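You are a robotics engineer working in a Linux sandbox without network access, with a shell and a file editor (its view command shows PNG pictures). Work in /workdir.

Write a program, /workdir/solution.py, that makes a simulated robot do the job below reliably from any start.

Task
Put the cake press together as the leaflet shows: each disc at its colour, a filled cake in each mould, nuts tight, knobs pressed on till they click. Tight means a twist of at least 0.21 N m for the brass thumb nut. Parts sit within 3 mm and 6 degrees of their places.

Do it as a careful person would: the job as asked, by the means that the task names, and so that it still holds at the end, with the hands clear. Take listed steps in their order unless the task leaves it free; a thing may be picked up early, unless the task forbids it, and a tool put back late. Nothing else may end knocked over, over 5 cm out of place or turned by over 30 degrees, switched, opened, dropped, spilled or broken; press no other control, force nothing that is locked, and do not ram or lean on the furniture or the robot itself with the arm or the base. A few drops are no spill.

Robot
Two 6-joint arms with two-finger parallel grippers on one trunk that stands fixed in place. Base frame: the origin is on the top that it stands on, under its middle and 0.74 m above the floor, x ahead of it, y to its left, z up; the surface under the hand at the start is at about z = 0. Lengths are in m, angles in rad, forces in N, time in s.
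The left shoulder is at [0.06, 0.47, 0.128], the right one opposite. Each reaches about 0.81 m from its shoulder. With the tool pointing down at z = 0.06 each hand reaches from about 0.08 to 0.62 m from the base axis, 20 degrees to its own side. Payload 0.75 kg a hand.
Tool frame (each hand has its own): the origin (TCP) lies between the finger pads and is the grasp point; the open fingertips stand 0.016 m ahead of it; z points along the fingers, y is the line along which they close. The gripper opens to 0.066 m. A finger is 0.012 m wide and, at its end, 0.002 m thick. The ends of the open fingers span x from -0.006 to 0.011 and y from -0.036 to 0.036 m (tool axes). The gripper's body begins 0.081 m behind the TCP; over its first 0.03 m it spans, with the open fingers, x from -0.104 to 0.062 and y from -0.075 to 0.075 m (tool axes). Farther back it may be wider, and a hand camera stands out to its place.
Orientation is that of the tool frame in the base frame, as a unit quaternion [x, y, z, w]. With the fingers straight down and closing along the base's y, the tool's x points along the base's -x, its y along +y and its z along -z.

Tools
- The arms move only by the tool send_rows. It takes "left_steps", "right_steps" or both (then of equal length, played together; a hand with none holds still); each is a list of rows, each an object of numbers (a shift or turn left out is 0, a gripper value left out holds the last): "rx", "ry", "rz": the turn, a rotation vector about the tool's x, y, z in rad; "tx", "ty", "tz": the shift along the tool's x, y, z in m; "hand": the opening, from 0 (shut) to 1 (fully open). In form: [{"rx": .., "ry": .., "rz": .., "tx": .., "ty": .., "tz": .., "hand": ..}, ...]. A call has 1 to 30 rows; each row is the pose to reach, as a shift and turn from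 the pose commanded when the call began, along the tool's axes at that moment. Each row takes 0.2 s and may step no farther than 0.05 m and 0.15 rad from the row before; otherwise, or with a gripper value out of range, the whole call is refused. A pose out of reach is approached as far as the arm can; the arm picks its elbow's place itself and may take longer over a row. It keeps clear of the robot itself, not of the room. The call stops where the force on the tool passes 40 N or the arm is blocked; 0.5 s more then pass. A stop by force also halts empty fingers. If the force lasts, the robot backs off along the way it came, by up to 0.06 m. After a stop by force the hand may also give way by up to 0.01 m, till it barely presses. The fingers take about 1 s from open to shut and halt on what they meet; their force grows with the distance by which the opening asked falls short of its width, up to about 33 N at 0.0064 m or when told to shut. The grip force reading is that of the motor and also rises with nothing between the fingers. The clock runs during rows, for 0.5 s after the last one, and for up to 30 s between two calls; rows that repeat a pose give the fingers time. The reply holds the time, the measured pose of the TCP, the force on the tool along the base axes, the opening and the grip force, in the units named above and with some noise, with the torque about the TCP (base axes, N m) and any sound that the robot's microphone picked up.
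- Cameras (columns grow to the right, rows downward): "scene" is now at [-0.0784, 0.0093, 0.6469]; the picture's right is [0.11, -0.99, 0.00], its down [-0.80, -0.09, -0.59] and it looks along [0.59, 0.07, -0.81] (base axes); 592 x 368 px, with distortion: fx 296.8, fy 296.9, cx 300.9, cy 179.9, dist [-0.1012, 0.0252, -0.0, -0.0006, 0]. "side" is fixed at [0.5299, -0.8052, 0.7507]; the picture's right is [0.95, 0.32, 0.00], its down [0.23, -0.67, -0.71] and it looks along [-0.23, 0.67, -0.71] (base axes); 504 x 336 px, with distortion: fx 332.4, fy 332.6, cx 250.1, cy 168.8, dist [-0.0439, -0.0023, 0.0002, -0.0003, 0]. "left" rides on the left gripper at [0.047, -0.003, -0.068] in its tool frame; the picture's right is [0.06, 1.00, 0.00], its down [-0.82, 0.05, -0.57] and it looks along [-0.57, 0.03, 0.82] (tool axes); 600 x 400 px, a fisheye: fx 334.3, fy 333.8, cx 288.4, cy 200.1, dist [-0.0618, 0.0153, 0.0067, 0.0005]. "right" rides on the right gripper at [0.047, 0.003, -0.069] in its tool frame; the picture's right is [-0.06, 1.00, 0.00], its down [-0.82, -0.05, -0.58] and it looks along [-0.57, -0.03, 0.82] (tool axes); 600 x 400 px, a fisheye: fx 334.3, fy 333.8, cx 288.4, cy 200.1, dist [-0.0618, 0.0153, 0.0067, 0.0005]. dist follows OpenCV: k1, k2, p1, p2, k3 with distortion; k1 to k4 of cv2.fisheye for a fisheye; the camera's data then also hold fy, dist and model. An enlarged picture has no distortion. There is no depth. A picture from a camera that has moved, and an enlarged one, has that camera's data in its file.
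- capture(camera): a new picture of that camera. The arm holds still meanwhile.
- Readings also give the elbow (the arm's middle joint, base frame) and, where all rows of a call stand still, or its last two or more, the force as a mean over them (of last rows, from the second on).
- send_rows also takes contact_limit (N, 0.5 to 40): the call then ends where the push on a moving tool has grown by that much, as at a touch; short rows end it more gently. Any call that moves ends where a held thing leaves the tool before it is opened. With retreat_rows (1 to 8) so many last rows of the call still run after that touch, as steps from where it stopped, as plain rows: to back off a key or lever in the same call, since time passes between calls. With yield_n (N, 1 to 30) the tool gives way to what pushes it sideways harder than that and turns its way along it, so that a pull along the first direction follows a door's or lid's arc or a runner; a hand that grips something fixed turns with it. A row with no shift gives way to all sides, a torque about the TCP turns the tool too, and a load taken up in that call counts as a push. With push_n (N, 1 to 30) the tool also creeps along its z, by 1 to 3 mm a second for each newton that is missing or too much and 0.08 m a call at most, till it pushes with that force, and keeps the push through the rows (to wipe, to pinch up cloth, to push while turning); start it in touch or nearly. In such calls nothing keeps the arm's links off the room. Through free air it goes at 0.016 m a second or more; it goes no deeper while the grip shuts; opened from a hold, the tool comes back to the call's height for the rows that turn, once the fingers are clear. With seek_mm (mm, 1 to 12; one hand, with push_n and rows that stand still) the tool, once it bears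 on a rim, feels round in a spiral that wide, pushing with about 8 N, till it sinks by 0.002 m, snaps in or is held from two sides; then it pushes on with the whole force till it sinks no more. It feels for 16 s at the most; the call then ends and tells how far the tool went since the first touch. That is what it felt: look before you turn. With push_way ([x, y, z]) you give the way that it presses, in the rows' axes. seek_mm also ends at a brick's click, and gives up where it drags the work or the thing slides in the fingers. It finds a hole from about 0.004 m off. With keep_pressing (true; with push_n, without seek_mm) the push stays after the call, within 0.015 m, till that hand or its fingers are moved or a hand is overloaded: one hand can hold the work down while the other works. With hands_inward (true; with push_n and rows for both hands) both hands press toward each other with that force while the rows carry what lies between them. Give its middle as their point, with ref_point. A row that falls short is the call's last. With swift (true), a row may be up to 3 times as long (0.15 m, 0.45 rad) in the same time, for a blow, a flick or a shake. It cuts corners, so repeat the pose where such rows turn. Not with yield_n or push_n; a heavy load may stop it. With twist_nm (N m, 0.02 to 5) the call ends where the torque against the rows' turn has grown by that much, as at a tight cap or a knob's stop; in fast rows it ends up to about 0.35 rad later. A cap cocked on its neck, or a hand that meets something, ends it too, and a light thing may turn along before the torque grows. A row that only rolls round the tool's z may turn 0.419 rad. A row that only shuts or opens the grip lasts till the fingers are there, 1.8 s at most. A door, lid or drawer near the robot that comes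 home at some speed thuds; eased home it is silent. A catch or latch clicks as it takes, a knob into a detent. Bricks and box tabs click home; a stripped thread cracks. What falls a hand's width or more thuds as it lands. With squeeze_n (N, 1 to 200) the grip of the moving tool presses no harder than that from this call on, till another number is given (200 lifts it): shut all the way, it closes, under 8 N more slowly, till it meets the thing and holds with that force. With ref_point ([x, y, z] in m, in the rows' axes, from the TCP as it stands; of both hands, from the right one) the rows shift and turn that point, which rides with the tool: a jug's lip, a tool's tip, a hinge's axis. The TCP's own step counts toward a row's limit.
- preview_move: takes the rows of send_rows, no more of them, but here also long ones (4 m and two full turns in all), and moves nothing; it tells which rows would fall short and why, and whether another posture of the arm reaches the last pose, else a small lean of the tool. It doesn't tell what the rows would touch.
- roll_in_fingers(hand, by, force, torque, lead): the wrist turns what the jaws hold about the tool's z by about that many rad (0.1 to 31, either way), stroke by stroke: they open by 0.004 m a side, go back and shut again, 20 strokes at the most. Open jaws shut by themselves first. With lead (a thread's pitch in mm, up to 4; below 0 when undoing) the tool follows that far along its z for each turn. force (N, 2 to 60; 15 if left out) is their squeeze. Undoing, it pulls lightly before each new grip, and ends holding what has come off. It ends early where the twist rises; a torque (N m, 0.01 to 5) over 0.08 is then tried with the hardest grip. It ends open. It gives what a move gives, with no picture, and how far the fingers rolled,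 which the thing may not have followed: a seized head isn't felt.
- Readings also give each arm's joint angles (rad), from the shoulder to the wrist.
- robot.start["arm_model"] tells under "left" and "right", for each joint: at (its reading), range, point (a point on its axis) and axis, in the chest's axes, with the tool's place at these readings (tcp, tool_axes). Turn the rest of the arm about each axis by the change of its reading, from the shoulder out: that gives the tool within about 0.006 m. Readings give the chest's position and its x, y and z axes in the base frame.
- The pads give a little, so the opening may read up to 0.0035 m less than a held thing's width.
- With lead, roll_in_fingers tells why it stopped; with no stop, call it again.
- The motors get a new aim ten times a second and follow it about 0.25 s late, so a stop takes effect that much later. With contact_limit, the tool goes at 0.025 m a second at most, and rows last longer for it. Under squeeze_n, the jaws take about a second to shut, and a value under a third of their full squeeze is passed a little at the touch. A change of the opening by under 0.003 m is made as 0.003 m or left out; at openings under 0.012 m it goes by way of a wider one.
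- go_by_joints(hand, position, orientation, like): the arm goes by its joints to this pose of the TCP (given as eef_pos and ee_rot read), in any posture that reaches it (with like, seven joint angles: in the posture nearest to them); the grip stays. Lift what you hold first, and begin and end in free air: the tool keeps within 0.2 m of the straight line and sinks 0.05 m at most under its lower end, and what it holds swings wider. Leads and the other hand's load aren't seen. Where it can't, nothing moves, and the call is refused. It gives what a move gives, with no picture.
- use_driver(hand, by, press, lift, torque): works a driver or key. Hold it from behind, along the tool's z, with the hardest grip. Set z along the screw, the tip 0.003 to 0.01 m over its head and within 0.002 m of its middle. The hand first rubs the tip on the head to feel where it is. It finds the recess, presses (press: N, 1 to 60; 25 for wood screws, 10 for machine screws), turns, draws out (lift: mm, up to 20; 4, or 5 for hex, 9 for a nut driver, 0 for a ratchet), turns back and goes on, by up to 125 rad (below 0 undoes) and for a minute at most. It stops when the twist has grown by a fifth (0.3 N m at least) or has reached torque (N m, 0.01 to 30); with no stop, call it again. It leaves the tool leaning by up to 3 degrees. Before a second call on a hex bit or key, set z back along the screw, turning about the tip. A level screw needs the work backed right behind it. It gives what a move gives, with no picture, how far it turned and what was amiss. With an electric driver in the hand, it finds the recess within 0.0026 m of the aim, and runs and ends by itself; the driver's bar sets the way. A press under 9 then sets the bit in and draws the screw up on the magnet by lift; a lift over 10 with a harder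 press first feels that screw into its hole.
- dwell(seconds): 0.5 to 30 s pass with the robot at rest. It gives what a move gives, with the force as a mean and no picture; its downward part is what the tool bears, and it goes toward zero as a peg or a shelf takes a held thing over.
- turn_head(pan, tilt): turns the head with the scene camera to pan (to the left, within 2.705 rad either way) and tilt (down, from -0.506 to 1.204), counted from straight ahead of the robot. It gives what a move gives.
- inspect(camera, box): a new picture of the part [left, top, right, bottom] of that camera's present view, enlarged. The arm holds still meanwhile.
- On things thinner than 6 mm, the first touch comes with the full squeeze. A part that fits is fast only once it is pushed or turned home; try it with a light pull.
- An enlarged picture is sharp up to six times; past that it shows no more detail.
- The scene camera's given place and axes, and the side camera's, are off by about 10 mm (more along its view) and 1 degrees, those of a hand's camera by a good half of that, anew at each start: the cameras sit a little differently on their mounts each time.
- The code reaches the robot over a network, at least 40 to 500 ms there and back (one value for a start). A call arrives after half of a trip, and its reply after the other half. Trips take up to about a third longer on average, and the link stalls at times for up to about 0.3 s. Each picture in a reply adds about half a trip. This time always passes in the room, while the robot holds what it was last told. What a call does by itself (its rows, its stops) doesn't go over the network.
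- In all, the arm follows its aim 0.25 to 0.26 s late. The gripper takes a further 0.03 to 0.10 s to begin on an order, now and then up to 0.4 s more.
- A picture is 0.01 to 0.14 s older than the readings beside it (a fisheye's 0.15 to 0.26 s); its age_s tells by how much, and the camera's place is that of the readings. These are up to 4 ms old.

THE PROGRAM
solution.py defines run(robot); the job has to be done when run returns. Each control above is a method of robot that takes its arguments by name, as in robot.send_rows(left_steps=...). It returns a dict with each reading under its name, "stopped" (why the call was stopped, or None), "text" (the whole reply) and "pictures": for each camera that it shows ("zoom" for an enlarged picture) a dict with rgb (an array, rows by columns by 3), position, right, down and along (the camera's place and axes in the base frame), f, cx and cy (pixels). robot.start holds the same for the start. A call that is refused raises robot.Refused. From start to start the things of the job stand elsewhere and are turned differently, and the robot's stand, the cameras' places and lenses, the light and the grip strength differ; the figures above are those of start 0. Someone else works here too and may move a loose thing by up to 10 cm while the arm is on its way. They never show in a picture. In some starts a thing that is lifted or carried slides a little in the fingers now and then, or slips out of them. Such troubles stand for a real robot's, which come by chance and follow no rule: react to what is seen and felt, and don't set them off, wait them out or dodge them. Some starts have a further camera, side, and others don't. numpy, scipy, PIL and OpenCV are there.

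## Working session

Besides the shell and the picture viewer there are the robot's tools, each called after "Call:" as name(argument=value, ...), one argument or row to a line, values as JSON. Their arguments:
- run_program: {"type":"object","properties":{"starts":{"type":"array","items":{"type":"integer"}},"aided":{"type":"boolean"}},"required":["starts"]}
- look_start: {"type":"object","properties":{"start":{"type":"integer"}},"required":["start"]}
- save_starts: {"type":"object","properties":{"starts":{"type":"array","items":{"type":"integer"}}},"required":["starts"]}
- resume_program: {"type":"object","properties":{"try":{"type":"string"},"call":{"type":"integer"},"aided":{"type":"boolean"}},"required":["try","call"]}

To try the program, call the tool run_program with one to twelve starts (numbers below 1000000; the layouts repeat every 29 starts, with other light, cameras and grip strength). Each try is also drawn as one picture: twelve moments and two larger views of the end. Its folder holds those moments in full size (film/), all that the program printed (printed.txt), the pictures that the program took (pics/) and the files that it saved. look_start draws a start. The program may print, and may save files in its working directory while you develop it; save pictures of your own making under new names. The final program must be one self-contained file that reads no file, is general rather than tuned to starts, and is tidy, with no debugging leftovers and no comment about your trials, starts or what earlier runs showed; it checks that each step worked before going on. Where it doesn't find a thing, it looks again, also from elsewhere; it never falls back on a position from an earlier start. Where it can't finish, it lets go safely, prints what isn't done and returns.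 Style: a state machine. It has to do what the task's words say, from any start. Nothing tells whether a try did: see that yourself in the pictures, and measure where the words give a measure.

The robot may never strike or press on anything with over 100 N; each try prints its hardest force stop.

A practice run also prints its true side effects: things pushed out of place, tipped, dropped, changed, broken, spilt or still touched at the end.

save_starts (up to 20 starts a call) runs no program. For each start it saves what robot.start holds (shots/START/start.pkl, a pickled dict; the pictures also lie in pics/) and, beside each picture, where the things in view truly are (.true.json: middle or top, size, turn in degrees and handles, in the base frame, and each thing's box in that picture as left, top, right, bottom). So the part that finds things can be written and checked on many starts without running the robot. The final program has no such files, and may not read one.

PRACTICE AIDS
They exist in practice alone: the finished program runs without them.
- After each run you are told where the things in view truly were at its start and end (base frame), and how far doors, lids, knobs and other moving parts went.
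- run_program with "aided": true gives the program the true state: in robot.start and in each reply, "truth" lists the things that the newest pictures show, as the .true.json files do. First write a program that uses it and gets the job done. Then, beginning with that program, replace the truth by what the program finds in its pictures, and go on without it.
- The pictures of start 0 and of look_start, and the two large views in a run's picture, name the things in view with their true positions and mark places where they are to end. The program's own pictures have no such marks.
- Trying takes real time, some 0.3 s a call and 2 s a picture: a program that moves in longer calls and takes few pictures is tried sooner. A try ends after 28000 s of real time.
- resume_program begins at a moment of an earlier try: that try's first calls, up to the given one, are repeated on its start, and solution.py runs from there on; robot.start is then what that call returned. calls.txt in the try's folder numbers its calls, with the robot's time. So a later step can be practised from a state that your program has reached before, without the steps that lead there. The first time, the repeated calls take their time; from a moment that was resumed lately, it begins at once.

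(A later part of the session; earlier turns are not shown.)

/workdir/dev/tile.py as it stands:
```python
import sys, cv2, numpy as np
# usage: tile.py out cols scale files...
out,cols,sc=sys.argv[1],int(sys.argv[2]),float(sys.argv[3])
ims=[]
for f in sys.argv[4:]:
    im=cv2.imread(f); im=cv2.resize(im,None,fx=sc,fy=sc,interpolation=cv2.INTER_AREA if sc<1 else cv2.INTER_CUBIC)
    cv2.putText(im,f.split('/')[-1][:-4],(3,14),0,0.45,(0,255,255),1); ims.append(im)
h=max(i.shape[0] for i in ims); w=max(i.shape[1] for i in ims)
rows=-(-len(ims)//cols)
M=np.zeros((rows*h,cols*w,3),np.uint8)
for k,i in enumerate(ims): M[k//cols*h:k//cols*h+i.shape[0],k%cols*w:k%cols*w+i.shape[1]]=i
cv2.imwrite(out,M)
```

```bash
cd /workdir; ls runs/005_start2 runs/005_start2/pics | tr '\n' ' '; python3 - <<'E'
import pickle,numpy as np,glob
L=pickle.load(open(glob.glob('runs/005_start2/**/log.pkl',recursive=True)[0],'rb'))
cmd=np.array([0.28,0.10,0.2])
print()
for i,(n,kw,r,p,t) in enumerate(L):
    if n=='send_rows':
        s=kw['left_steps'][0]; cmd+=[-s.get('tx',0),s.get('ty',0),-s.get('tz',0)]
    if 'left_eef_pos' in r and (i%3==2 or i>146):
        print(i,n[:4],np.round((cmd-[.28,.1,.2])*1000).astype(int),np.round((np.array(r['left_eef_pos'])-[.28,.1,.2])*1000,1),r['left_joint angles'],r['left_contact_force'],'%.2f'%t)
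    elif p: print(n,p,'%.2f'%t)
E
python3 dev/tile.py view/a.png 3 1 $(ls runs/005_start2/pics/*.png | grep -v /000 | sed -n '1p;3p;5,8p')
```

```text
runs/005_start2: calls.txt film film.png log.pkl pics printed.txt solution.py  runs/005_start2/pics: 000_left.json 000_left.png 000_right.json 000_right.png 000_scene.json 000_scene.png 000_side.json 000_side.png 003_left.json 003_left.png 174_left.json 174_left.png 176_left.json 176_left.png 178_left.json 178_left.png 180_left.json 180_left.png 181_scene.json 181_scene.png 182_zoom.json 182_zoom.png 183_zoom.json 183_zoom.png 
capture ['left'] 0.67
5 send [-3  0  0] [-2.9  1.5 -4.8] [1.038, 0.246, 0.0, 1.358, 0.0, 1.553, 1.037] [-1.5, 5.4, 0.2] 0.58
8 send [-6  0  0] [-4.1  0.6 -5.2] [1.042, 0.246, 0.0, 1.358, 0.0, 1.552, 1.04] [4.8, -5.3, 5.5] 0.58
11 send [-9  0  0] [-8.6 -0.6 -6.9] [1.051, 0.246, 0.0, 1.365, 0.0, 1.552, 1.051] [6.3, -9.9, 6.3] 0.70
14 send [-12   0   0] [-10.7  -0.8  -9. ] [1.056, 0.246, 0.0, 1.372, 0.0, 1.546, 1.054] [7.5, -10.4, 7.0] 0.78
17 send [-9  0  0] [-10.2  -0.3  -9.3] [1.056, 0.244, 0.0, 1.374, 0.0, 1.546, 1.054] [-0.6, -1.0, -0.4] 0.55
20 send [-6  0  0] [-7.6  1.  -9.1] [1.049, 0.244, 0.0, 1.372, 0.0, 1.546, 1.047] [-3.9, 6.3, -2.3] 0.55
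23 send [-3  0  0] [-4.7  1.6 -8.1] [1.042, 0.246, 0.0, 1.368, 0.0, 1.546, 1.04] [-8.2, 12.4, -7.3] 0.55
26 send [0 0 0] [-3.2  1.3 -6.3] [1.038, 0.246, 0.0, 1.361, 0.0, 1.548, 1.038] [-8.3, 12.6, -7.5] 0.56
29 send [3 0 0] [ 0.6  1.5 -4.7] [1.031, 0.25, 0.0, 1.351, 0.0, 1.552, 1.03] [-9.8, 15.0, -8.5] 0.55
32 send [6 0 0] [ 3.4  1.6 -5.7] [1.026, 0.257, 0.0, 1.346, 0.0, 1.553, 1.025] [-8.7, 13.3, -5.9] 0.70
35 send [9 0 0] [ 7.   1.2 -5.9] [1.019, 0.264, 0.0, 1.335, 0.0, 1.557, 1.019] [-9.5, 14.5, -6.4] 0.56
38 send [12  0  0] [ 9.5  1.1 -5.3] [1.014, 0.267, 0.0, 1.326, 0.0, 1.559, 1.014] [-10.4, 15.7, -7.7] 0.55
41 send [9 0 0] [ 9.7  0.9 -5.2] [1.014, 0.269, 0.0, 1.326, 0.0, 1.559, 1.014] [-1.2, 2.1, 1.4] 0.55
44 send [6 0 0] [ 7.7  0.  -5.5] [1.019, 0.269, 0.0, 1.326, 0.0, 1.559, 1.018] [3.2, -4.2, 4.8] 0.55
47 send [3 0 0] [ 4.7 -0.2 -8. ] [1.025, 0.269, 0.0, 1.335, 0.0, 1.559, 1.023] [6.3, -9.7, 6.4] 0.61
50 send [0 0 0] [  2.    0.2 -10.9] [1.03, 0.269, 0.0, 1.346, 0.0, 1.555, 1.026] [7.9, -12.5, 6.1] 0.58
53 send [0 3 0] [  0.7   1.1 -13.3] [1.031, 0.267, 0.0, 1.354, 0.0, 1.552, 1.028] [8.7, -13.6, 5.5] 0.74
56 send [0 6 0] [ -0.1   2.6 -16.2] [1.031, 0.265, 0.0, 1.367, 0.0, 1.548, 1.028] [10.9, -16.5, 5.0] 0.54
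59 send [0 9 0] [ -0.4   6.4 -16.6] [1.028, 0.255, 0.0, 1.382, 0.0, 1.543, 1.026] [10.6, -18.5, 5.0] 0.58
62 send [ 0 12  0] [ -0.5   8.9 -16.3] [1.025, 0.246, 0.0, 1.395, 0.0, 1.539, 1.023] [9.5, -17.1, 4.7] 0.56
65 send [0 9 0] [ -0.5   9.1 -16. ] [1.023, 0.246, 0.0, 1.395, 0.0, 1.539, 1.023] [-0.4, -0.4, -3.4] 0.57
68 send [0 6 0] [  0.4   7.7 -13.1] [1.023, 0.244, 0.0, 1.386, 0.0, 1.539, 1.023] [-4.8, 8.1, -7.7] 0.57
71 send [0 3 0] [  0.3   5.6 -10.1] [1.026, 0.244, 0.0, 1.377, 0.0, 1.541, 1.025] [-6.2, 11.0, -8.1] 0.56
74 send [0 0 0] [ 0.5  2.7 -5.6] [1.03, 0.246, 0.0, 1.36, 0.0, 1.546, 1.028] [-8.5, 15.5, -7.5] 0.72
77 send [ 0 -3  0] [ 0.5 -0.6 -5.7] [1.033, 0.257, 0.0, 1.344, 0.0, 1.552, 1.031] [-8.6, 16.7, -7.6] 0.61
80 send [ 0 -6  0] [ 0.2 -2.3 -5.4] [1.037, 0.262, 0.0, 1.337, 0.0, 1.555, 1.035] [-8.1, 14.2, -7.5] 0.54
83 send [ 0 -9  0] [-0.2 -6.1 -6.4] [1.042, 0.272, 0.0, 1.325, 0.0, 1.557, 1.04] [-7.9, 16.0, -7.8] 0.58
86 send [  0 -12   0] [ 0.8 -9.1 -6.1] [1.044, 0.283, 0.0, 1.307, 0.0, 1.562, 1.042] [-8.8, 16.9, -7.9] 0.57
89 send [ 0 -9  0] [ 0.4 -9.6 -5.8] [1.045, 0.283, 0.0, 1.306, 0.0, 1.564, 1.044] [0.1, 0.7, 0.4] 0.58
92 send [ 0 -6  0] [ 0.1 -7.8 -8.1] [1.044, 0.283, 0.0, 1.314, 0.0, 1.564, 1.044] [5.5, -9.2, 5.6] 0.57
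95 send [ 0 -3  0] [  0.3  -4.7 -13.1] [1.038, 0.283, 0.0, 1.332, 0.0, 1.557, 1.037] [8.2, -13.7, 6.0] 0.74
98 send [0 0 0] [  0.7  -2.9 -15.5] [1.037, 0.281, 0.0, 1.34, 0.0, 1.555, 1.035] [9.0, -16.6, 5.9] 0.60
101 send [ 0  0 -3] [  0.3  -1.9 -19. ] [1.035, 0.281, 0.0, 1.354, 0.0, 1.543, 1.035] [9.4, -17.4, 5.2] 0.57
104 send [ 0  0 -6] [  0.   -1.3 -21.5] [1.035, 0.279, 0.0, 1.365, 0.0, 1.534, 1.035] [9.1, -16.0, 5.2] 0.66
107 send [ 0  0 -9] [  0.2  -1.3 -22.9] [1.035, 0.278, 0.0, 1.372, 0.0, 1.527, 1.033] [7.6, -13.0, 4.5] 0.65
110 send [  0   0 -12] [  0.2  -1.1 -25.3] [1.035, 0.278, 0.0, 1.381, 0.0, 1.518, 1.033] [7.8, -13.0, 4.9] 0.61
113 send [ 0  0 -9] [  0.1  -1.  -25. ] [1.035, 0.276, 0.0, 1.381, 0.0, 1.518, 1.033] [-0.7, 0.4, -4.6] 0.60
116 send [ 0  0 -6] [ -0.3   0.4 -23.7] [1.035, 0.276, 0.0, 1.377, 0.0, 1.527, 1.033] [-3.3, 3.9, -9.2] 0.74
119 send [ 0  0 -3] [ -0.3   0.2 -20.7] [1.035, 0.274, 0.0, 1.37, 0.0, 1.536, 1.033] [-3.0, 4.3, -8.5] 0.62
122 send [0 0 0] [ -0.2   0.  -17. ] [1.035, 0.274, 0.0, 1.358, 0.0, 1.548, 1.033] [-3.4, 5.3, -8.5] 0.63
125 send [0 0 3] [  0.1  -0.3 -13.4] [1.035, 0.272, 0.0, 1.347, 0.0, 1.559, 1.033] [-4.0, 4.7, -8.3] 0.61
128 send [0 0 6] [ -0.1  -0.4 -11.2] [1.035, 0.272, 0.0, 1.34, 0.0, 1.564, 1.033] [0.1, 1.3, -6.5] 0.66
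131 send [0 0 9] [-0.3 -0.1 -7.6] [1.035, 0.271, 0.0, 1.33, 0.0, 1.576, 1.033] [-4.0, 6.1, -8.7] 0.62
134 send [ 0  0 12] [ 0.  -0.2 -3.9] [1.035, 0.271, 0.0, 1.318, 0.0, 1.587, 1.033] [-3.2, 5.8, -8.9] 0.62
137 send [0 0 9] [ 0.1 -0.4 -3.4] [1.035, 0.271, 0.0, 1.318, 0.0, 1.587, 1.033] [3.9, -6.7, 2.1] 0.60
140 send [0 0 6] [ 0.7 -1.3 -4.6] [1.035, 0.269, 0.0, 1.323, 0.0, 1.574, 1.033] [6.1, -11.8, 6.7] 0.60
143 send [0 0 3] [ 1.  -1.7 -6.9] [1.035, 0.269, 0.0, 1.332, 0.0, 1.566, 1.033] [6.9, -11.0, 6.0] 0.62
146 send [0 0 0] [  0.4  -1.  -10.4] [1.033, 0.269, 0.0, 1.344, 0.0, 1.555, 1.033] [5.6, -10.0, 4.9] 0.82
147 dwel [0 0 0] [  0.3  -0.7 -10.7] [1.033, 0.267, 0.0, 1.346, 0.0, 1.553, 1.033] [2.1, -5.0, 1.8] 4.10
148 dwel [0 0 0] [  0.2  -0.6 -10.7] [1.033, 0.267, 0.0, 1.347, 0.0, 1.553, 1.033] [2.3, -3.5, 1.4] 3.81
149 send [0 0 0] [  0.2  -0.6 -10.8] [1.033, 0.267, 0.0, 1.347, 0.0, 1.553, 1.033] [2.7, -6.3, 2.3] 0.78
capture ['left'] 0.78
151 send [0 0 0] [  0.2  -0.6 -10.8] [1.033, 0.265, 0.0, 1.347, 0.002, 1.553, 1.033] [1.5, -3.7, 0.7] 0.83
capture ['left'] 0.61
153 send [0 0 0] [  0.2  -0.5 -10.7] [1.033, 0.265, 0.0, 1.347, 0.002, 1.553, 1.033] [1.9, -2.4, 0.1] 0.79
capture ['left'] 0.60
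155 send [0 0 0] [  0.2  -0.5 -10.8] [1.033, 0.265, 0.0, 1.349, 0.002, 1.553, 1.033] [3.4, -6.8, 3.6] 0.77
capture ['left'] 0.64
capture ['scene'] 0.41
inspect ['zoom'] 0.40
inspect ['zoom'] 0.29
```

View /workdir/view/a.png

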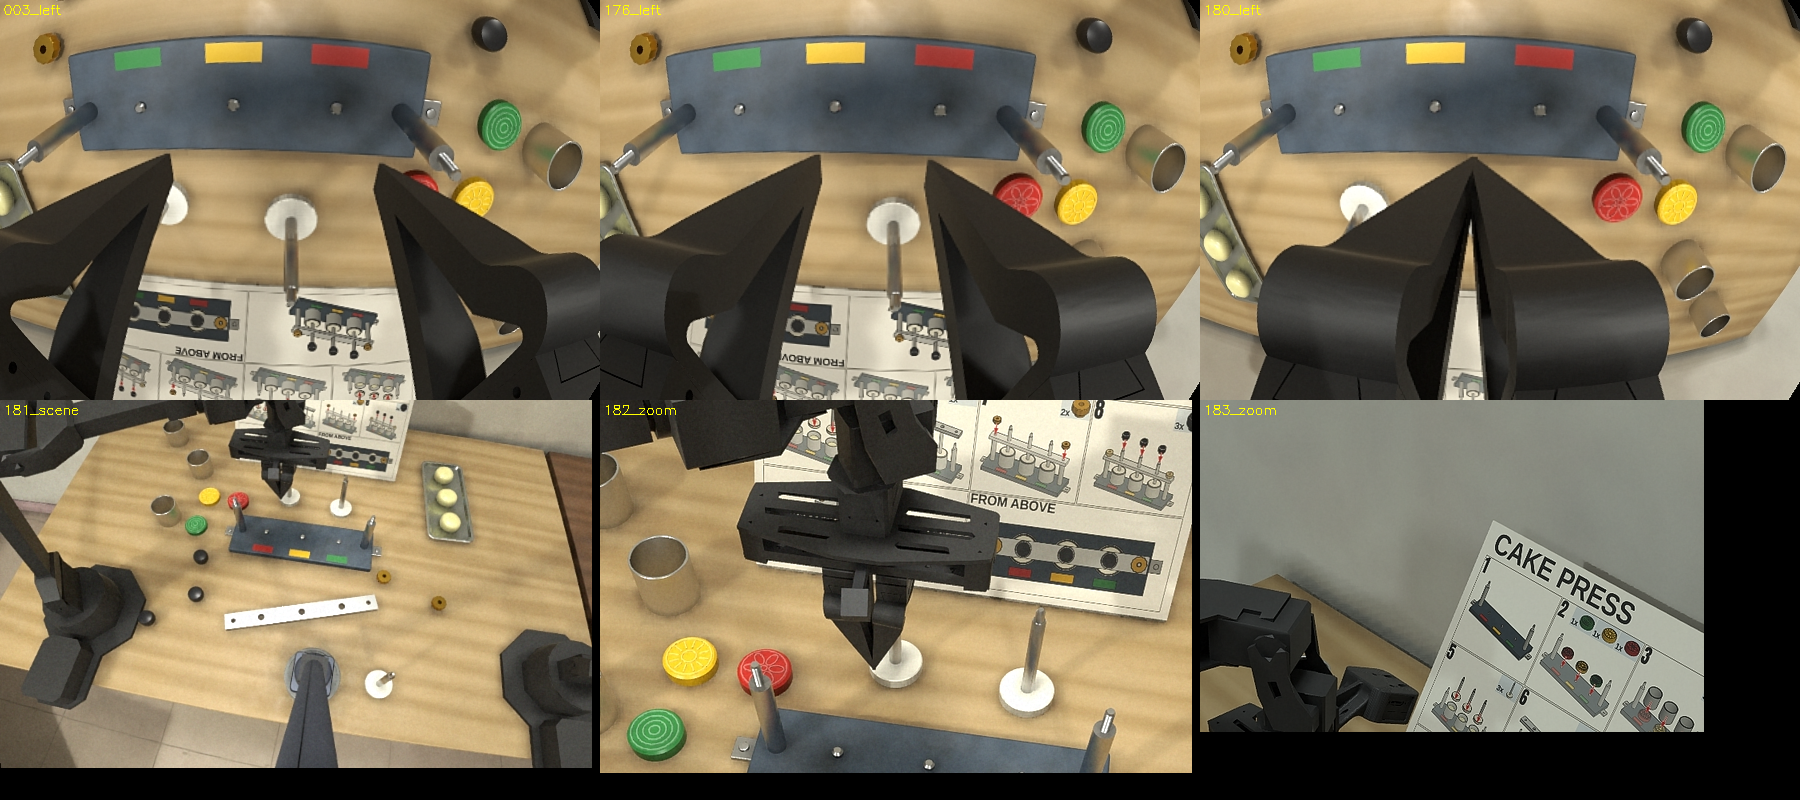

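```bash
cd /workdir; cat > dev/kin.py <<'E'
import numpy as np
from scipy.spatial.transform import Rotation as Rot
def rotv(v):
    v=np.asarray(v,float); a=np.linalg.norm(v)
    if a<1e-12: return np.eye(3)
    k=v/a; K=np.array([[0,-k[2],k[1]],[k[2],0,-k[0]],[-k[1],k[0],0]])
    return np.eye(3)+np.sin(a)*K+(1-np.cos(a))*K@K
def logr(R): return Rot.from_matrix(R).as_rotvec()
def pose(R=None,p=None):
    T=np.eye(4)
    if R is not None: T[:3,:3]=R
    if p is not None: T[:3,3]=p
    return T
def inv(T): return pose(T[:3,:3].T,-T[:3,:3].T@T[:3,3])
J6=[0,1,3,4,5,6]
class Kin:
    def __init__(s,m):
        s.at=np.array(m['at'])[J6]; s.pt=np.array(m['point'])[J6]+[0,0,0.128]; a=np.array(m['axis'])[J6]
        s.ax=a/np.linalg.norm(a,axis=1)[:,None]; s.range=np.array(m['range'])[J6]
        s.T0=pose(Rot.from_matrix(np.array(m['tool_axes']).T).as_matrix(),np.array(m['tcp'])+[0,0,0.128])
    def fk(s,q,full=False):
        T=np.eye(4); P=[];A=[]
        for i in range(6):
            P.append(T[:3,:3]@s.pt[i]+T[:3,3]); A.append(T[:3,:3]@s.ax[i])
            R=rotv(s.ax[i]*(q[i]-s.at[i])); T=T@pose(R,s.pt[i]-R@s.pt[i])
        T=T@s.T0
        if not full: return T
        P=np.array(P);A=np.array(A)
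        return T,np.vstack([np.cross(A,T[:3,3]-P).T,A.T]),P,A
    def ik(s,T,q):
        q=np.array(q,float)
        for _ in range(30):
            F,J,_,_=s.fk(q,True); e=np.r_[T[:3,3]-F[:3,3],logr(T[:3,:3]@F[:3,:3].T)]
            if np.abs(e).max()<1e-7: break
            d=np.linalg.solve(J.T@J+1e-8*np.eye(6),J.T@e); q+=d*min(1,0.5/np.abs(d).max())
        return q
def readT(r,h): return pose(Rot.from_quat(r[h+'_ee_rot']).as_matrix(),r[h+'_eef_pos'])
DOWN=np.diag([-1.,1,-1])
E
python3 - <<'E'
import sys; sys.path.insert(0,'dev')
from kin import *
import pickle
np.set_printoptions(precision=1,suppress=True,linewidth=200)
for s in (0,1,2,3):
  S=pickle.load(open(f'shots/{s}/start.pkl','rb'))
  for h in ('left','right'):
    K=Kin(S['arm_model'][h]); T,J,P,A=K.fk(np.zeros(6),True)
    if s<2: print(h,(P*1000).round(1).tolist(),A.round(3).tolist(),(T[:3,3]*1000),T[:3,:3].round(3).tolist())
S=pickle.load(open('shots/2/start.pkl','rb')); K=Kin(S['arm_model']['left'])
L=pickle.load(open('runs/005_start2/log.pkl','rb'))
cmd=np.array([0.28,0.10,0.2])
for i,(n,kw,r,p,t) in enumerate(L):
    if n=='send_rows':
        s=kw['left_steps'][0]; cmd+=[-s.get('tx',0),s.get('ty',0),-s.get('tz',0)]
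    if 'left_eef_pos' in r and (i%4==2 or i<3 or 146<i<149):
        q=np.array(r['left_joint angles'])[J6]; qm=K.ik(readT(r,'left'),q); qc=K.ik(pose(DOWN,cmd),q)
        if i==0: q0=qc
        print(i,(qc-q0)*1000,(qm-qc)*1000,(q-qm)*1000)
E
```

```text
left [[60.0, 470.0, 80.0], [60.0, 470.0, 128.0], [119.6, 470.0, 428.0], [119.5, 470.0, 628.0], [119.6, 470.0, 728.0], [119.6, 470.0, 832.7]] [[0.0, 0.0, -1.0], [-0.0, 1.0, 0.0], [-0.0, 1.0, 0.0], [-0.0, 0.0, -1.0], [-0.0, 1.0, 0.0], [0.0, 0.0, -1.0]] [119.6 469.9 927.7] [[1.0, 0.001, -0.001], [-0.001, 1.0, -0.0], [0.001, 0.0, 1.0]]
right [[60.0, -470.0, 80.0], [60.0, -470.0, 128.0], [119.5, -470.0, 428.1], [119.6, -470.0, 628.1], [119.6, -470.0, 728.1], [119.7, -470.0, 832.8]] [[0.0, 0.0, 1.0], [0.0, 1.0, 0.0], [0.0, 1.0, -0.0], [0.0, 0.0, 1.0], [0.0, 1.0, -0.0], [0.0, 0.0, 1.0]] [ 119.7 -470.1  927.8] [[1.0, -0.001, -0.001], [0.001, 1.0, 0.0], [0.001, -0.0, 1.0]]
left [[60.0, 470.0, 80.0], [60.0, 470.0, 128.0], [119.6, 470.0, 428.1], [119.6, 470.0, 628.0], [119.6, 470.0, 728.1], [119.7, 470.0, 832.8]] [[0.0, 0.0, -1.0], [-0.0, 1.0, 0.0], [-0.0, 1.0, -0.0], [-0.0, -0.0, -1.0], [-0.0, 1.0, -0.0], [0.0, -0.0, -1.0]] [119.7 470.  927.8] [[1.0, 0.001, -0.001], [-0.001, 1.0, 0.0], [0.001, -0.0, 1.0]]
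right [[60.0, -470.0, 80.0], [60.0, -470.0, 128.0], [119.5, -470.0, 428.0], [119.5, -470.0, 628.0], [119.6, -470.0, 728.0], [119.6, -470.0, 832.9]] [[0.0, 0.0, 1.0], [-0.0, 1.0, 0.0], [-0.0, 1.0, -0.0], [0.0, -0.0, 1.0], [-0.0, 1.0, 0.0], [0.0, -0.0, 1.0]] [ 119.5 -469.9  927.8] [[1.0, -0.001, -0.001], [0.001, 1.0, -0.0], [0.001, 0.0, 1.0]]
0 [0. 0. 0. 0. 0. 0.] [-4.3 -1.5 18.9  0.3  1.4 -6.3] [ 0.2 -0.6  0.4 -1.   0.4  0.9]
1 [ 0.  0. -0. -0.  0.  0.] [-2.5  0.2 15.8 -0.3  0.1 -4.5] [-0.6 -1.3  2.5 -0.3 -0.3 -0.9]
6 [ 8.  -7.3 10.4  0.  -3.1  8. ] [-3.4  8.5  4.   0.8  2.  -5.4] [-0.7 -0.3  1.9 -1.5 -1.   1.1]
10 [ 16.1 -14.4  20.6   0.   -6.2  16.1] [-2.3 15.3 -1.5 -0.1  2.3 -2.3] [-0.9  0.   0.2 -0.6  0.8 -0.2]
14 [ 24.3 -21.4  30.5   0.   -9.1  24.3] [-1.2 21.7 -0.7 -1.1  1.4 -3.2] [-1.2  0.7  0.5  0.4 -1.4 -0.5]
18 [ 16.1 -14.4  20.6   0.   -6.2  16.1] [ 4.4 13.6 12.  -1.2 -3.4  4.5] [-0.6 -0.3 -0.3  0.5  0.4 -1.9]
22 [ 8.  -7.3 10.4  0.  -3.1  8. ] [ 2.1  7.8 18.  -0.4 -5.2  2.1] [-0.2 -1.6 -0.1 -0.3 -0.8  0.6]
26 [-0. -0.  0. -0. -0.  0.] [ 5.3  0.3 20.6 -0.9 -7.5  5.3] [-1.4  0.6 -1.3  0.2  0.4 -0.7]
30 [ -7.9   7.4 -10.7  -0.    3.3  -7.9] [ 2.4 -1.1 18.2  1.  -7.2  2.4] [ 1.5 -0.4 -0.3 -1.7  0.8  0.2]
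34 [-15.8  14.9 -21.6  -0.    6.6 -15.8] [ 2.9  2.2 15.5 -0.1 -6.1  2.9] [-0.1 -0.3 -0.6 -0.6 -0.7  0.6]
38 [-23.6  22.6 -32.7  -0.   10.1 -23.6] [ 3.1 -0.7 18.7  0.9 -8.1  3.1] [ 0.4 -0.  -1.7 -1.5  1.8  1.2]
42 [-15.8  14.9 -21.6  -0.    6.6 -15.8] [-2.8  7.7  6.5  0.9 -4.3 -2.8] [ 0.5  1.3 -0.7 -1.6  1.5 -0.7]
46 [ -7.9   7.4 -10.7  -0.    3.3  -7.9] [-2.4 15.9  2.7  0.2  0.2 -4.4] [ 1.3  0.6 -0.7 -0.9  0.4 -0. ]
50 [ 0. -0.  0. -0. -0.  0.] [-4.5 22.9  3.5  0.6 -0.3 -6.5] [ 0.4  1.   0.8 -1.3  0.2 -0.8]
54 [ -4.8 -12.3  17.5  -0.   -5.3  -4.8] [ 1.5 34.5 -3.3 -0.   3.7 -0.5] [ 0.3 -0.3  2.  -0.7 -1.6 -0. ]
58 [ -9.7 -24.4  34.8  -0.  -10.4  -9.7] [ 5.  39.1  1.6 -0.4 -1.3  5. ] [ 0.6  0.2 -1.1 -0.3  1.5 -0.7]
62 [-14.6 -36.4  51.7  -0.  -15.2 -14.6] [ 5.1 38.9 -0.3 -0.6  0.8  5.1] [ 0.4 -1.6  1.9 -0.1 -1.8 -0.9]
66 [ -9.7 -24.4  34.8  -0.  -10.4  -9.7] [-1.8 25.1 15.   1.4 -4.1 -1.9] [ 0.4  0.2  1.5 -2.1 -1.7  1.2]
70 [ -4.8 -12.3  17.5  -0.   -5.3  -4.8] [ -2.2  11.   22.8  -0.1 -10.5  -4.2] [-1.1  0.2 -1.  -0.6  1.6  0.7]
74 [ 0. -0.  0. -0. -0.  0.] [-4.7  0.2 18.4  1.  -8.7 -6.7] [ 0.6  0.7 -0.1 -1.7 -0.5  1.4]
78 [  4.7  12.4 -17.9   0.    5.5   4.7] [-5.8  0.8 19.3  1.7 -7.4 -7.8] [-0.  -0.3  0.9 -2.4 -0.3  0.7]
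82 [  9.4  25.  -36.1   0.   11.1   9.4] [ -3.4  -1.6  23.   -1.6 -10.8  -5.3] [-0.1  0.6 -0.6  0.9  1.5 -0.4]
86 [ 13.9  37.7 -54.7   0.   17.   13.9] [-4.2  0.3 20.  -1.6 -9.6 -4.1] [ 0.2 -0.   0.   0.9 -0.6 -1.1]
90 [  9.4  25.  -36.1   0.   11.1   9.4] [ 1.6 13.5 -0.  -1.6 -2.8  1.7] [-0.1 -0.5  0.5  0.9  0.5 -0.4]
94 [  4.7  12.4 -17.9   0.    5.5   4.7] [ 0.5 25.2  0.5  0.9  0.4  0.5] [ 0.7  0.3  0.7 -1.6 -1.  -0.6]
98 [ 0.  0. -0. -0.  0.  0.] [ 1.9 37.2 -1.9  0.2 -0.3  1.9] [ 1.  -1.3  0.2 -0.9  0.2 -0.3]
102 [  0.    0.3  12.9   0.  -13.2  -0. ] [ 1.4 34.8  0.3  0.2 -0.1  1.4] [-0.5 -1.2  1.1 -0.9 -0.9  0.3]
106 [  0.    0.8  25.5   0.  -26.3  -0. ] [ 1.2 32.4  1.4  0.2  1.1  1.2] [-0.3 -0.3  1.4 -0.9 -1.   0.5]
110 [ -0.    1.5  37.9   0.  -39.4  -0. ] [ 0.4 30.4  0.6  1.2  2.2  0.3] [ 0.6  1.   0.8 -1.9  0.  -0.6]
114 [  0.    0.8  25.5   0.  -26.3  -0. ] [ 1.  29.9 12.8 -0.9 -6.1  1.1] [-0.1  0.2  1.   0.2 -0.8 -1.4]
118 [  0.    0.3  12.9   0.  -13.2  -0. ] [ 0.7 29.4 16.  -0.2 -6.   0.7] [ 0.2 -0.8  1.4 -0.5 -2.  -1.1]
122 [ 0.  0. -0. -0.  0.  0.] [ 0.  28.9 15.3  0.8 -6.5 -0. ] [ 0.9  0.   1.  -1.5 -0.6 -0.3]
126 [ -0.   -0.1 -13.1  -0.   13.3   0. ] [ 0.1 27.8 16.9  0.1 -9.7  0.1] [ 0.8 -0.7  1.6 -0.8  0.3 -0.4]
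130 [ -0.   -0.1 -26.6  -0.   26.6   0. ] [ 0.9 26.4 19.2 -0.9 -9.   0.9] [ 0.   0.6  0.6  0.2  0.2 -1.2]
134 [ -0.    0.2 -40.3  -0.   40.1   0. ] [ 0.2 25.9 15.9  0.1 -6.9  0.2] [ 0.8 -0.2  0.6 -0.8 -1.4 -0.5]
138 [ -0.   -0.1 -26.6  -0.   26.6   0. ] [ 0.1 25.3  1.7  0.5  3.5  0.1] [ 0.8 -1.3  1.2 -1.1 -0.3 -0.5]
142 [ -0.   -0.1 -13.1  -0.   13.3   0. ] [-0.  24.5 -2.2  0.1  1.  -0. ] [ 0.9 -0.4  1.6 -0.8 -0.5 -0.3]
146 [ 0. -0.  0. -0. -0.  0.] [ 0.  23.6  0.9  0.8  1.7  0. ] [-1.1  0.4  1.4 -1.5 -1.8 -0.3]
147 [ 0. -0.  0. -0. -0.  0.] [-0.1 22.5  3.4  0.8  0.2 -0.2] [-0.9 -0.6  0.9 -1.5 -2.3 -0.2]
148 [ 0. -0.  0. -0. -0.  0.] [ 0.7 21.3  5.2 -0.9 -1.4  0.8] [-1.8  0.7  0.1  0.2 -0.8 -1.1]
```

```bash
cd /workdir
python3 - <<'E'
import sys,json; sys.path.insert(0,'dev')
from kin import *
from scipy.optimize import least_squares
np.set_printoptions(precision=1,suppress=True,linewidth=200)
def cam(n): return json.load(open(f'runs/004_start2/pics/{n:03d}_zoom.json'))
def A(u,v): k=int(v//373)*3+int(u//592); return k+1,u%592,v%373
def B(u,v): k=int(v//332)*3+int(u//504); return k+11,u%504,v%332
obs={'pegR':(A(624,827),B(630,732),None),'pegY':(A(837,856),B(739,824),None),'pegG':(A(1053,886),B(855,921),None),
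'm1':(A(765,935),B(653,844),None),'m2':(A(881,951),B(712,895),None),'m3':(A(875,988),B(686,912),None),'m4':(A(757,971),B(627,861),None),
'studL':(A(367,149),B(1229,728),None),'shL':(A(379,191),B(1235,761),None),'shR':(A(261,785),B(232,751),None),
'cNR':(A(254,1050),B(166,968),None),'cFR':(A(270,840),B(320,856),None),'cNL':(A(1377,1040),B(1141,925),None),
'dy':(A(218,130),B(201,156),(.388,.31,.014)),'dr':(A(388,157),B(284,225),(.385,.237,.014)),'dg':(A(140,297),B(63,222),(.3,.317,.014)),
'tip':(A(279,408),B(237,433),(.417,.116,.114)),'nut':(A(1454,488),B(1251,497),None),'cake':(A(1461,231),B(1195,244),(.403,-.272,.017)),
'cake2':(A(1444,94),B(1295,144),(.478,-.269,.017)),'boltR':(A(294,940),B(276,929),None),'boltL':(A(1381,926),B(1212,868),None),
'hole':(A(1360,644),B(1094,549),None),'barc':(A(1397,597),B(1149,541),None),'barc2':(A(1418,680),B(1111,595),None)}
N=list(obs)
def res(x):
    r=[]
    for i,n in enumerate(N):
        X=x[12+3*i:15+3*i]
        for j in (0,1):
            k,u,v=obs[n][j]; c=C[k]; R=rotv(x[6*j:6*j+3])@np.array([c['right'],c['down'],c['along']]).T
            d=R.T@(X-c['position']-x[6*j+3:6*j+6]); r+=[c['cx']+c['f']*d[0]/d[2]-u,c['cy']+c['f']*d[1]/d[2]-v]
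        if obs[n][2]: r+=list((X-obs[n][2])/0.0005)
    return np.r_[r,x[:12]/0.015]
C={k:cam(k) for k in range(1,21)}
s=least_squares(res,np.r_[np.zeros(12),np.tile([.3,0,0],len(N))]); print(np.abs(s.fun).max(),s.x[:12]*1000)
X=dict(zip(N,s.x[12:].reshape(-1,3))); o=X['pegY']*[1,1,0]; d=X['shL']-X['shR']; yaw=np.arctan2(-d[0],d[1]); print(o*1000,np.degrees(yaw))
for n in N: print(n,X[n]*1000,rotv([0,0,-yaw])@(X[n]-o)*1000)
np.save('dev/cam004.npy',s.x[:12])
E
```

```text
0.9939229793066995 [ -9.4   4.9   0.7 -12.7  -2.7  -3.6  -2.2  -6.5  -9.   -0.2   7.    5.4]
[300.5  65.3   0. ] -0.07485176961128358
pegR [300.  147.3  22.4] [-0.7 82.  22.4]
pegY [300.5  65.3  22.1] [ 0.   0.  22.1]
pegG [300.3 -16.7  23. ] [ -0.1 -82.   23. ]
m1 [264.9  86.8  16.8] [-35.6  21.4  16.8]
m2 [264.7  43.   17.7] [-35.8 -22.4  17.7]
m3 [248.7  42.8  18.1] [-51.8 -22.6  18.1]
m4 [249.4  87.   16.3] [-51.2  21.6  16.3]
studL [299.1 203.2 125.1] [ -1.6 137.8 125.1]
shL [299.8 203.1 102.8] [ -0.9 137.7 102.8]
shR [299.4 -73.  103.4] [  -0.9 -138.4  103.4]
cNR [245.3 -91.5  17.3] [ -55.  -156.9   17.3]
cFR [340.4 -91.8  15.6] [  40.1 -157.1   15.6]
cNL [245.4 221.3  13.6] [-55.3 155.9  13.6]
dy [387.7 310.2  13.9] [ 86.8 244.9  13.9]
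dr [385.3 236.6  14. ] [ 84.6 171.4  14. ]
dg [300.1 316.8  13.9] [ -0.8 251.4  13.9]
tip [417.1 116.5 114.4] [116.5  51.3 114.4]
nut [ 231.9 -121.1   19.5] [ -68.4 -186.5   19.5]
cake [ 402.9 -272.3   17. ] [ 102.8 -337.5   17. ]
cake2 [ 478.  -268.7   16.8] [ 177.9 -333.8   16.8]
boltR [ 300.  -104.8    9.8] [  -0.3 -170.1    9.8]
boltL [299.6 235.1   8.2] [ -1.1 169.7   8.2]
hole [167.8 -92.5  13.2] [-132.6 -158.    13.2]
barc [ 188.4 -104.5   12.1] [-111.9 -170.    12.1]
barc2 [ 158.4 -113.9   11.8] [-141.9 -179.4   11.8]
```

```bash
cd /workdir; cat > solution.py <<'E'
import numpy as np, pickle, time, sys, os
from scipy.spatial.transform import Rotation as Rot
LOG=[]
def run(robot):
    print(os.getcwd(), os.path.exists('/workdir/dev/kin.py'))
    def call(name,**kw):
        r=getattr(robot,name)(**kw)
        LOG.append((name,kw,r))
        return r
    def go(h,p,yaw=0,pitch=0,roll=0):
        R=Rot.from_euler('z',yaw,degrees=True)*Rot.from_quat([0,1,0,0])*Rot.from_euler('yx',[pitch,roll],degrees=True)
        try: r=call('go_by_joints',hand=h,position=[float(x) for x in p],orientation=R.as_quat().tolist())
        except robot.Refused as e: print('refused',h,p,yaw,e); return False
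        if r['stopped']: print(r['stopped'])
        return True
    LOG.append(('start',{},robot.start))
    call('inspect',camera='scene',box=[215,80,395,192])
    rng=np.random.default_rng(0)
    for h,sg in (('left',1),('right',-1)):
        call('capture',camera=h)
        P=[]
        for y in (0.3,0.15,0.0,-0.1):
            for x in (0.08,0.18,0.28):
                yy=sg*y+0.03
                to=np.degrees(np.arctan2(0.065-yy,0.36-x))
                P.append(([x,yy,rng.uniform(0.2,0.28)],to+rng.uniform(-25,25),rng.choice([0,0,-12,12]),rng.choice([0,0,-10,10])))
        P=[p for p in P if np.hypot(*p[0][:2])>0.17]
        for yaw in (-80,-40,0,40,80): P.append(([0.29,0.065,0.21],yaw,0,0))
        for p in P:
            if go(h,*p):
                call('dwell',seconds=0.5); call('capture',camera=h)
        go(h,[0.28,0.065,0.2])
        for ax,d in (('tx',.02),('tx',-.02),('ty',.02),('ty',-.02),('tz',.02),('tz',-.02),('rz',.1),('rz',-.1),('rx',.08),('rx',-.08),('ry',.08),('ry',-.08)):
            call('send_rows',**{h+'_steps':[{ax:d/2},{ax:d},{ax:d},{ax:d/2},{ax:d/4},{ax:0},{ax:0},{ax:0}]})
            call('capture',camera=h)
        go(h,[0.28,0.065,0.08]); call('dwell',seconds=0.5); call('capture',camera=h)
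        call('inspect',camera='scene',box=[215,80,395,192])
        go(h,[0.28,0.065,0.25])
        go(h,[0.3,sg*0.47,0.3])
    pickle.dump(LOG,open('log.pkl','wb'))
E
```

```text
(no output)
```

Call:
run_program(
  starts=[2,31,60],
)

```text
start 2: the program ran to its end; ended at 121 s after 130 calls; force stops 0; side effects: none; picture: runs/006_start2/film.png
truly, at the start (base frame, m): red pattern disc middle [0.385, 0.237, 0.007], turned -86.0 degrees; tall ring mould middle [0.316, 0.391, 0.025], turned 176.0 degrees; filled cake middle [0.403, -0.272, 0.017], turned -87.0 degrees; plunger middle [0.009, -0.125, 0.057], turned 107.0 degrees; yellow pattern disc middle [0.388, 0.31, 0.007], turned 180.0 degrees; tall ring mould middle [0.472, 0.357, 0.025], turned 179.0 degrees; filled cake middle [0.478, -0.269, 0.017], turned -17.0 degrees; plunger middle [0.417, 0.116, 0.057], turned 123.0 degrees; green pattern disc middle [0.3, 0.317, 0.007], turned -84.0 degrees; tall ring mould middle [0.579, 0.461, 0.025], turned -28.0 degrees; filled cake middle [0.553, -0.265, 0.017], turned 53.0 degrees; plunger middle [0.403, -0.012, 0.057], turned -63.0 degrees; guide bar middle [0.127, 0.039, 0.006], turned -73.0 degrees; black knob middle [0.127, 0.26, 0.014], turned -76.0 degrees; black knob middle [0.215, 0.276, 0.014], turned -95.0 degrees; black knob middle [0.06, 0.345, 0.014], turned 86.0 degrees
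truly, at the end (base frame, m): red pattern disc middle [0.385, 0.237, 0.007], turned -86.0 degrees; tall ring mould middle [0.316, 0.391, 0.025], turned 176.0 degrees; filled cake middle [0.403, -0.272, 0.017], turned -87.0 degrees; plunger middle [0.009, -0.125, 0.057], turned 107.0 degrees; yellow pattern disc middle [0.388, 0.31, 0.007], turned 180.0 degrees; tall ring mould middle [0.472, 0.357, 0.025], turned 179.0 degrees; filled cake middle [0.478, -0.269, 0.017], turned -17.0 degrees; plunger middle [0.417, 0.116, 0.057], turned 123.0 degrees; green pattern disc middle [0.3, 0.317, 0.007], turned -84.0 degrees; tall ring mould middle [0.579, 0.461, 0.025], turned -28.0 degrees; filled cake middle [0.553, -0.265, 0.017], turned 53.0 degrees; plunger middle [0.403, -0.012, 0.057], turned -63.0 degrees; guide bar middle [0.127, 0.039, 0.006], turned -73.0 degrees; black knob middle [0.127, 0.26, 0.014], turned -76.0 degrees; black knob middle [0.215, 0.276, 0.014], turned -95.0 degrees; black knob middle [0.06, 0.345, 0.014], turned 86.0 degrees
/workdir/runs/006_start2 True
refused left [0.18, -0.07, 0.2550757384456752] 31.315968844799215 it found no way there; nothing moved
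refused left [0.28, -0.07, 0.25771906721552656] 60.61704816673344 it found no way there; nothing moved
refused right [0.18, 0.03, 0.26370594162298355] -2.464348698563123 it found no way there; nothing moved
refused right [0.28, 0.03, 0.23236414718572226] 8.555029956119597 it found no way there; nothing moved
refused right [0.18, 0.13, 0.21596123551745708] 2.2504411560038307 it found no way there; nothing moved
refused right [0.28, 0.13, 0.2084396223656184] -32.63845130924405 it found no way there; nothing moved
refused right [0.29, 0.065, 0.21] -80 it found no way there; nothing moved
refused right [0.29, 0.065, 0.21] -40 it found no way there; nothing moved
refused right [0.29, 0.065, 0.21] 0 it found no way there; nothing moved
refused right [0.29, 0.065, 0.21] 40 it found no way there; nothing moved
refused right [0.29, 0.065, 0.21] 80 it found no way there; nothing moved
refused right [0.28, 0.065, 0.2] 0 it found no way there; nothing moved
refused right [0.28, 0.065, 0.25] 0 it found no way there; nothing moved

start 31: the program ran to its end; ended at 146 s after 130 calls; force stops 0; side effects: none; picture: runs/006_start31/film.png
truly, at the start (base frame, m): red pattern disc middle [0.385, 0.237, 0.007], turned -86.0 degrees; tall ring mould middle [0.316, 0.391, 0.025], turned 176.0 degrees; filled cake middle [0.403, -0.272, 0.017], turned -87.0 degrees; plunger middle [0.009, -0.125, 0.057], turned 107.0 degrees; yellow pattern disc middle [0.388, 0.31, 0.007], turned 180.0 degrees; tall ring mould middle [0.472, 0.357, 0.025], turned 179.0 degrees; filled cake middle [0.478, -0.269, 0.017], turned -17.0 degrees; plunger middle [0.417, 0.116, 0.057], turned 123.0 degrees; green pattern disc middle [0.3, 0.317, 0.007], turned -84.0 degrees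; tall ring mould middle [0.579, 0.461, 0.025], turned -28.0 degrees; filled cake middle [0.553, -0.265, 0.017], turned 53.0 degrees; plunger middle [0.403, -0.012, 0.057], turned -63.0 degrees; guide bar middle [0.127, 0.039, 0.006], turned -73.0 degrees; black knob middle [0.127, 0.26, 0.014], turned -76.0 degrees; black knob middle [0.215, 0.276, 0.014], turned -95.0 degrees; black knob middle [0.06, 0.345, 0.014], turned 86.0 degrees
truly, at the end (base frame, m): red pattern disc middle [0.385, 0.237, 0.007], turned -86.0 degrees; tall ring mould middle [0.316, 0.391, 0.025], turned 176.0 degrees; filled cake middle [0.403, -0.272, 0.017], turned -87.0 degrees; plunger middle [0.009, -0.125, 0.057], turned 107.0 degrees; yellow pattern disc middle [0.388, 0.31, 0.007], turned 180.0 degrees; tall ring mould middle [0.472, 0.357, 0.025], turned 179.0 degrees; filled cake middle [0.478, -0.269, 0.017], turned -17.0 degrees; plunger middle [0.417, 0.116, 0.057], turned 123.0 degrees; green pattern disc middle [0.3, 0.317, 0.007], turned -84.0 degrees; tall ring mould middle [0.579, 0.461, 0.025], turned -28.0 degrees; filled cake middle [0.553, -0.265, 0.017], turned 53.0 degrees; plunger middle [0.403, -0.012, 0.057], turned -63.0 degrees; guide bar middle [0.127, 0.039, 0.006], turned -73.0 degrees; black knob middle [0.127, 0.26, 0.014], turned -76.0 degrees; black knob middle [0.215, 0.276, 0.014], turned -95.0 degrees; black knob middle [0.06, 0.345, 0.014], turned 86.0 degrees
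/workdir/runs/006_start31 True
refused left [0.18, -0.07, 0.2550757384456752] 31.315968844799215 it found no way there; nothing moved
refused left [0.28, -0.07, 0.25771906721552656] 60.61704816673344 it found no way there; nothing moved
refused right [0.18, 0.03, 0.26370594162298355] -2.464348698563123 it found no way there; nothing moved
refused right [0.28, 0.03, 0.23236414718572226] 8.555029956119597 it found no way there; nothing moved
refused right [0.18, 0.13, 0.21596123551745708] 2.2504411560038307 it found no way there; nothing moved
refused right [0.28, 0.13, 0.2084396223656184] -32.63845130924405 it found no way there; nothing moved
refused right [0.29, 0.065, 0.21] -80 it found no way there; nothing moved
refused right [0.29, 0.065, 0.21] -40 it found no way there; nothing moved
refused right [0.29, 0.065, 0.21] 0 it found no way there; nothing moved
refused right [0.29, 0.065, 0.21] 40 it found no way there; nothing moved
refused right [0.29, 0.065, 0.21] 80 it found no way there; nothing moved
refused right [0.28, 0.065, 0.2] 0 it found no way there; nothing moved
refused right [0.28, 0.065, 0.25] 0 it found no way there; nothing moved

start 60: the program ran to its end; ended at 155 s after 130 calls; force stops 0; side effects: none; picture: runs/006_start60/film.png
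truly, at the start (base frame, m): red pattern disc middle [0.385, 0.237, 0.007], turned -86.0 degrees; tall ring mould middle [0.316, 0.391, 0.025], turned 176.0 degrees; filled cake middle [0.403, -0.272, 0.017], turned -87.0 degrees; plunger middle [0.009, -0.125, 0.057], turned 107.0 degrees; yellow pattern disc middle [0.388, 0.31, 0.007], turned 180.0 degrees; tall ring mould middle [0.472, 0.357, 0.025], turned 179.0 degrees; filled cake middle [0.478, -0.269, 0.017], turned -17.0 degrees; plunger middle [0.417, 0.116, 0.057], turned 123.0 degrees; green pattern disc middle [0.3, 0.317, 0.007], turned -84.0 degrees; tall ring mould middle [0.579, 0.461, 0.025], turned -28.0 degrees; filled cake middle [0.553, -0.265, 0.017], turned 53.0 degrees; plunger middle [0.403, -0.012, 0.057], turned -63.0 degrees; guide bar middle [0.127, 0.039, 0.006], turned -73.0 degrees; black knob middle [0.127, 0.26, 0.014], turned -76.0 degrees; black knob middle [0.215, 0.276, 0.014], turned -95.0 degrees; black knob middle [0.06, 0.345, 0.014], turned 86.0 degrees
truly, at the end (base frame, m): red pattern disc middle [0.385, 0.237, 0.007], turned -86.0 degrees; tall ring mould middle [0.316, 0.391, 0.025], turned 176.0 degrees; filled cake middle [0.403, -0.272, 0.017], turned -87.0 degrees; plunger middle [0.009, -0.125, 0.057], turned 107.0 degrees; yellow pattern disc middle [0.388, 0.31, 0.007], turned 180.0 degrees; tall ring mould middle [0.472, 0.357, 0.025], turned 179.0 degrees; filled cake middle [0.478, -0.269, 0.017], turned -17.0 degrees; plunger middle [0.417, 0.116, 0.057], turned 123.0 degrees; green pattern disc middle [0.3, 0.317, 0.007], turned -84.0 degrees; tall ring mould middle [0.579, 0.461, 0.025], turned -28.0 degrees; filled cake middle [0.553, -0.265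, 0.017], turned 53.0 degrees; plunger middle [0.403, -0.012, 0.057], turned -63.0 degrees; guide bar middle [0.127, 0.039, 0.006], turned -73.0 degrees; black knob middle [0.127, 0.26, 0.014], turned -76.0 degrees; black knob middle [0.215, 0.276, 0.014], turned -95.0 degrees; black knob middle [0.06, 0.345, 0.014], turned 86.0 degrees
/workdir/runs/006_start60 True
refused left [0.18, -0.07, 0.2550757384456752] 31.315968844799215 it found no way there; nothing moved
refused left [0.28, -0.07, 0.25771906721552656] 60.61704816673344 it found no way there; nothing moved
refused right [0.18, 0.03, 0.26370594162298355] -2.464348698563123 it found no way there; nothing moved
refused right [0.28, 0.03, 0.23236414718572226] 8.555029956119597 it found no way there; nothing moved
refused right [0.18, 0.13, 0.21596123551745708] 2.2504411560038307 it found no way there; nothing moved
refused right [0.28, 0.13, 0.2084396223656184] -32.63845130924405 it found no way there; nothing moved
refused right [0.29, 0.065, 0.21] -80 it found no way there; nothing moved
refused right [0.29, 0.065, 0.21] -40 it found no way there; nothing moved
refused right [0.29, 0.065, 0.21] 0 it found no way there; nothing moved
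refused right [0.29, 0.065, 0.21] 40 it found no way there; nothing moved
refused right [0.29, 0.065, 0.21] 80 it found no way there; nothing moved
refused right [0.28, 0.065, 0.2] 0 it found no way there; nothing moved
refused right [0.28, 0.065, 0.25] 0 it found no way there; nothing moved
```

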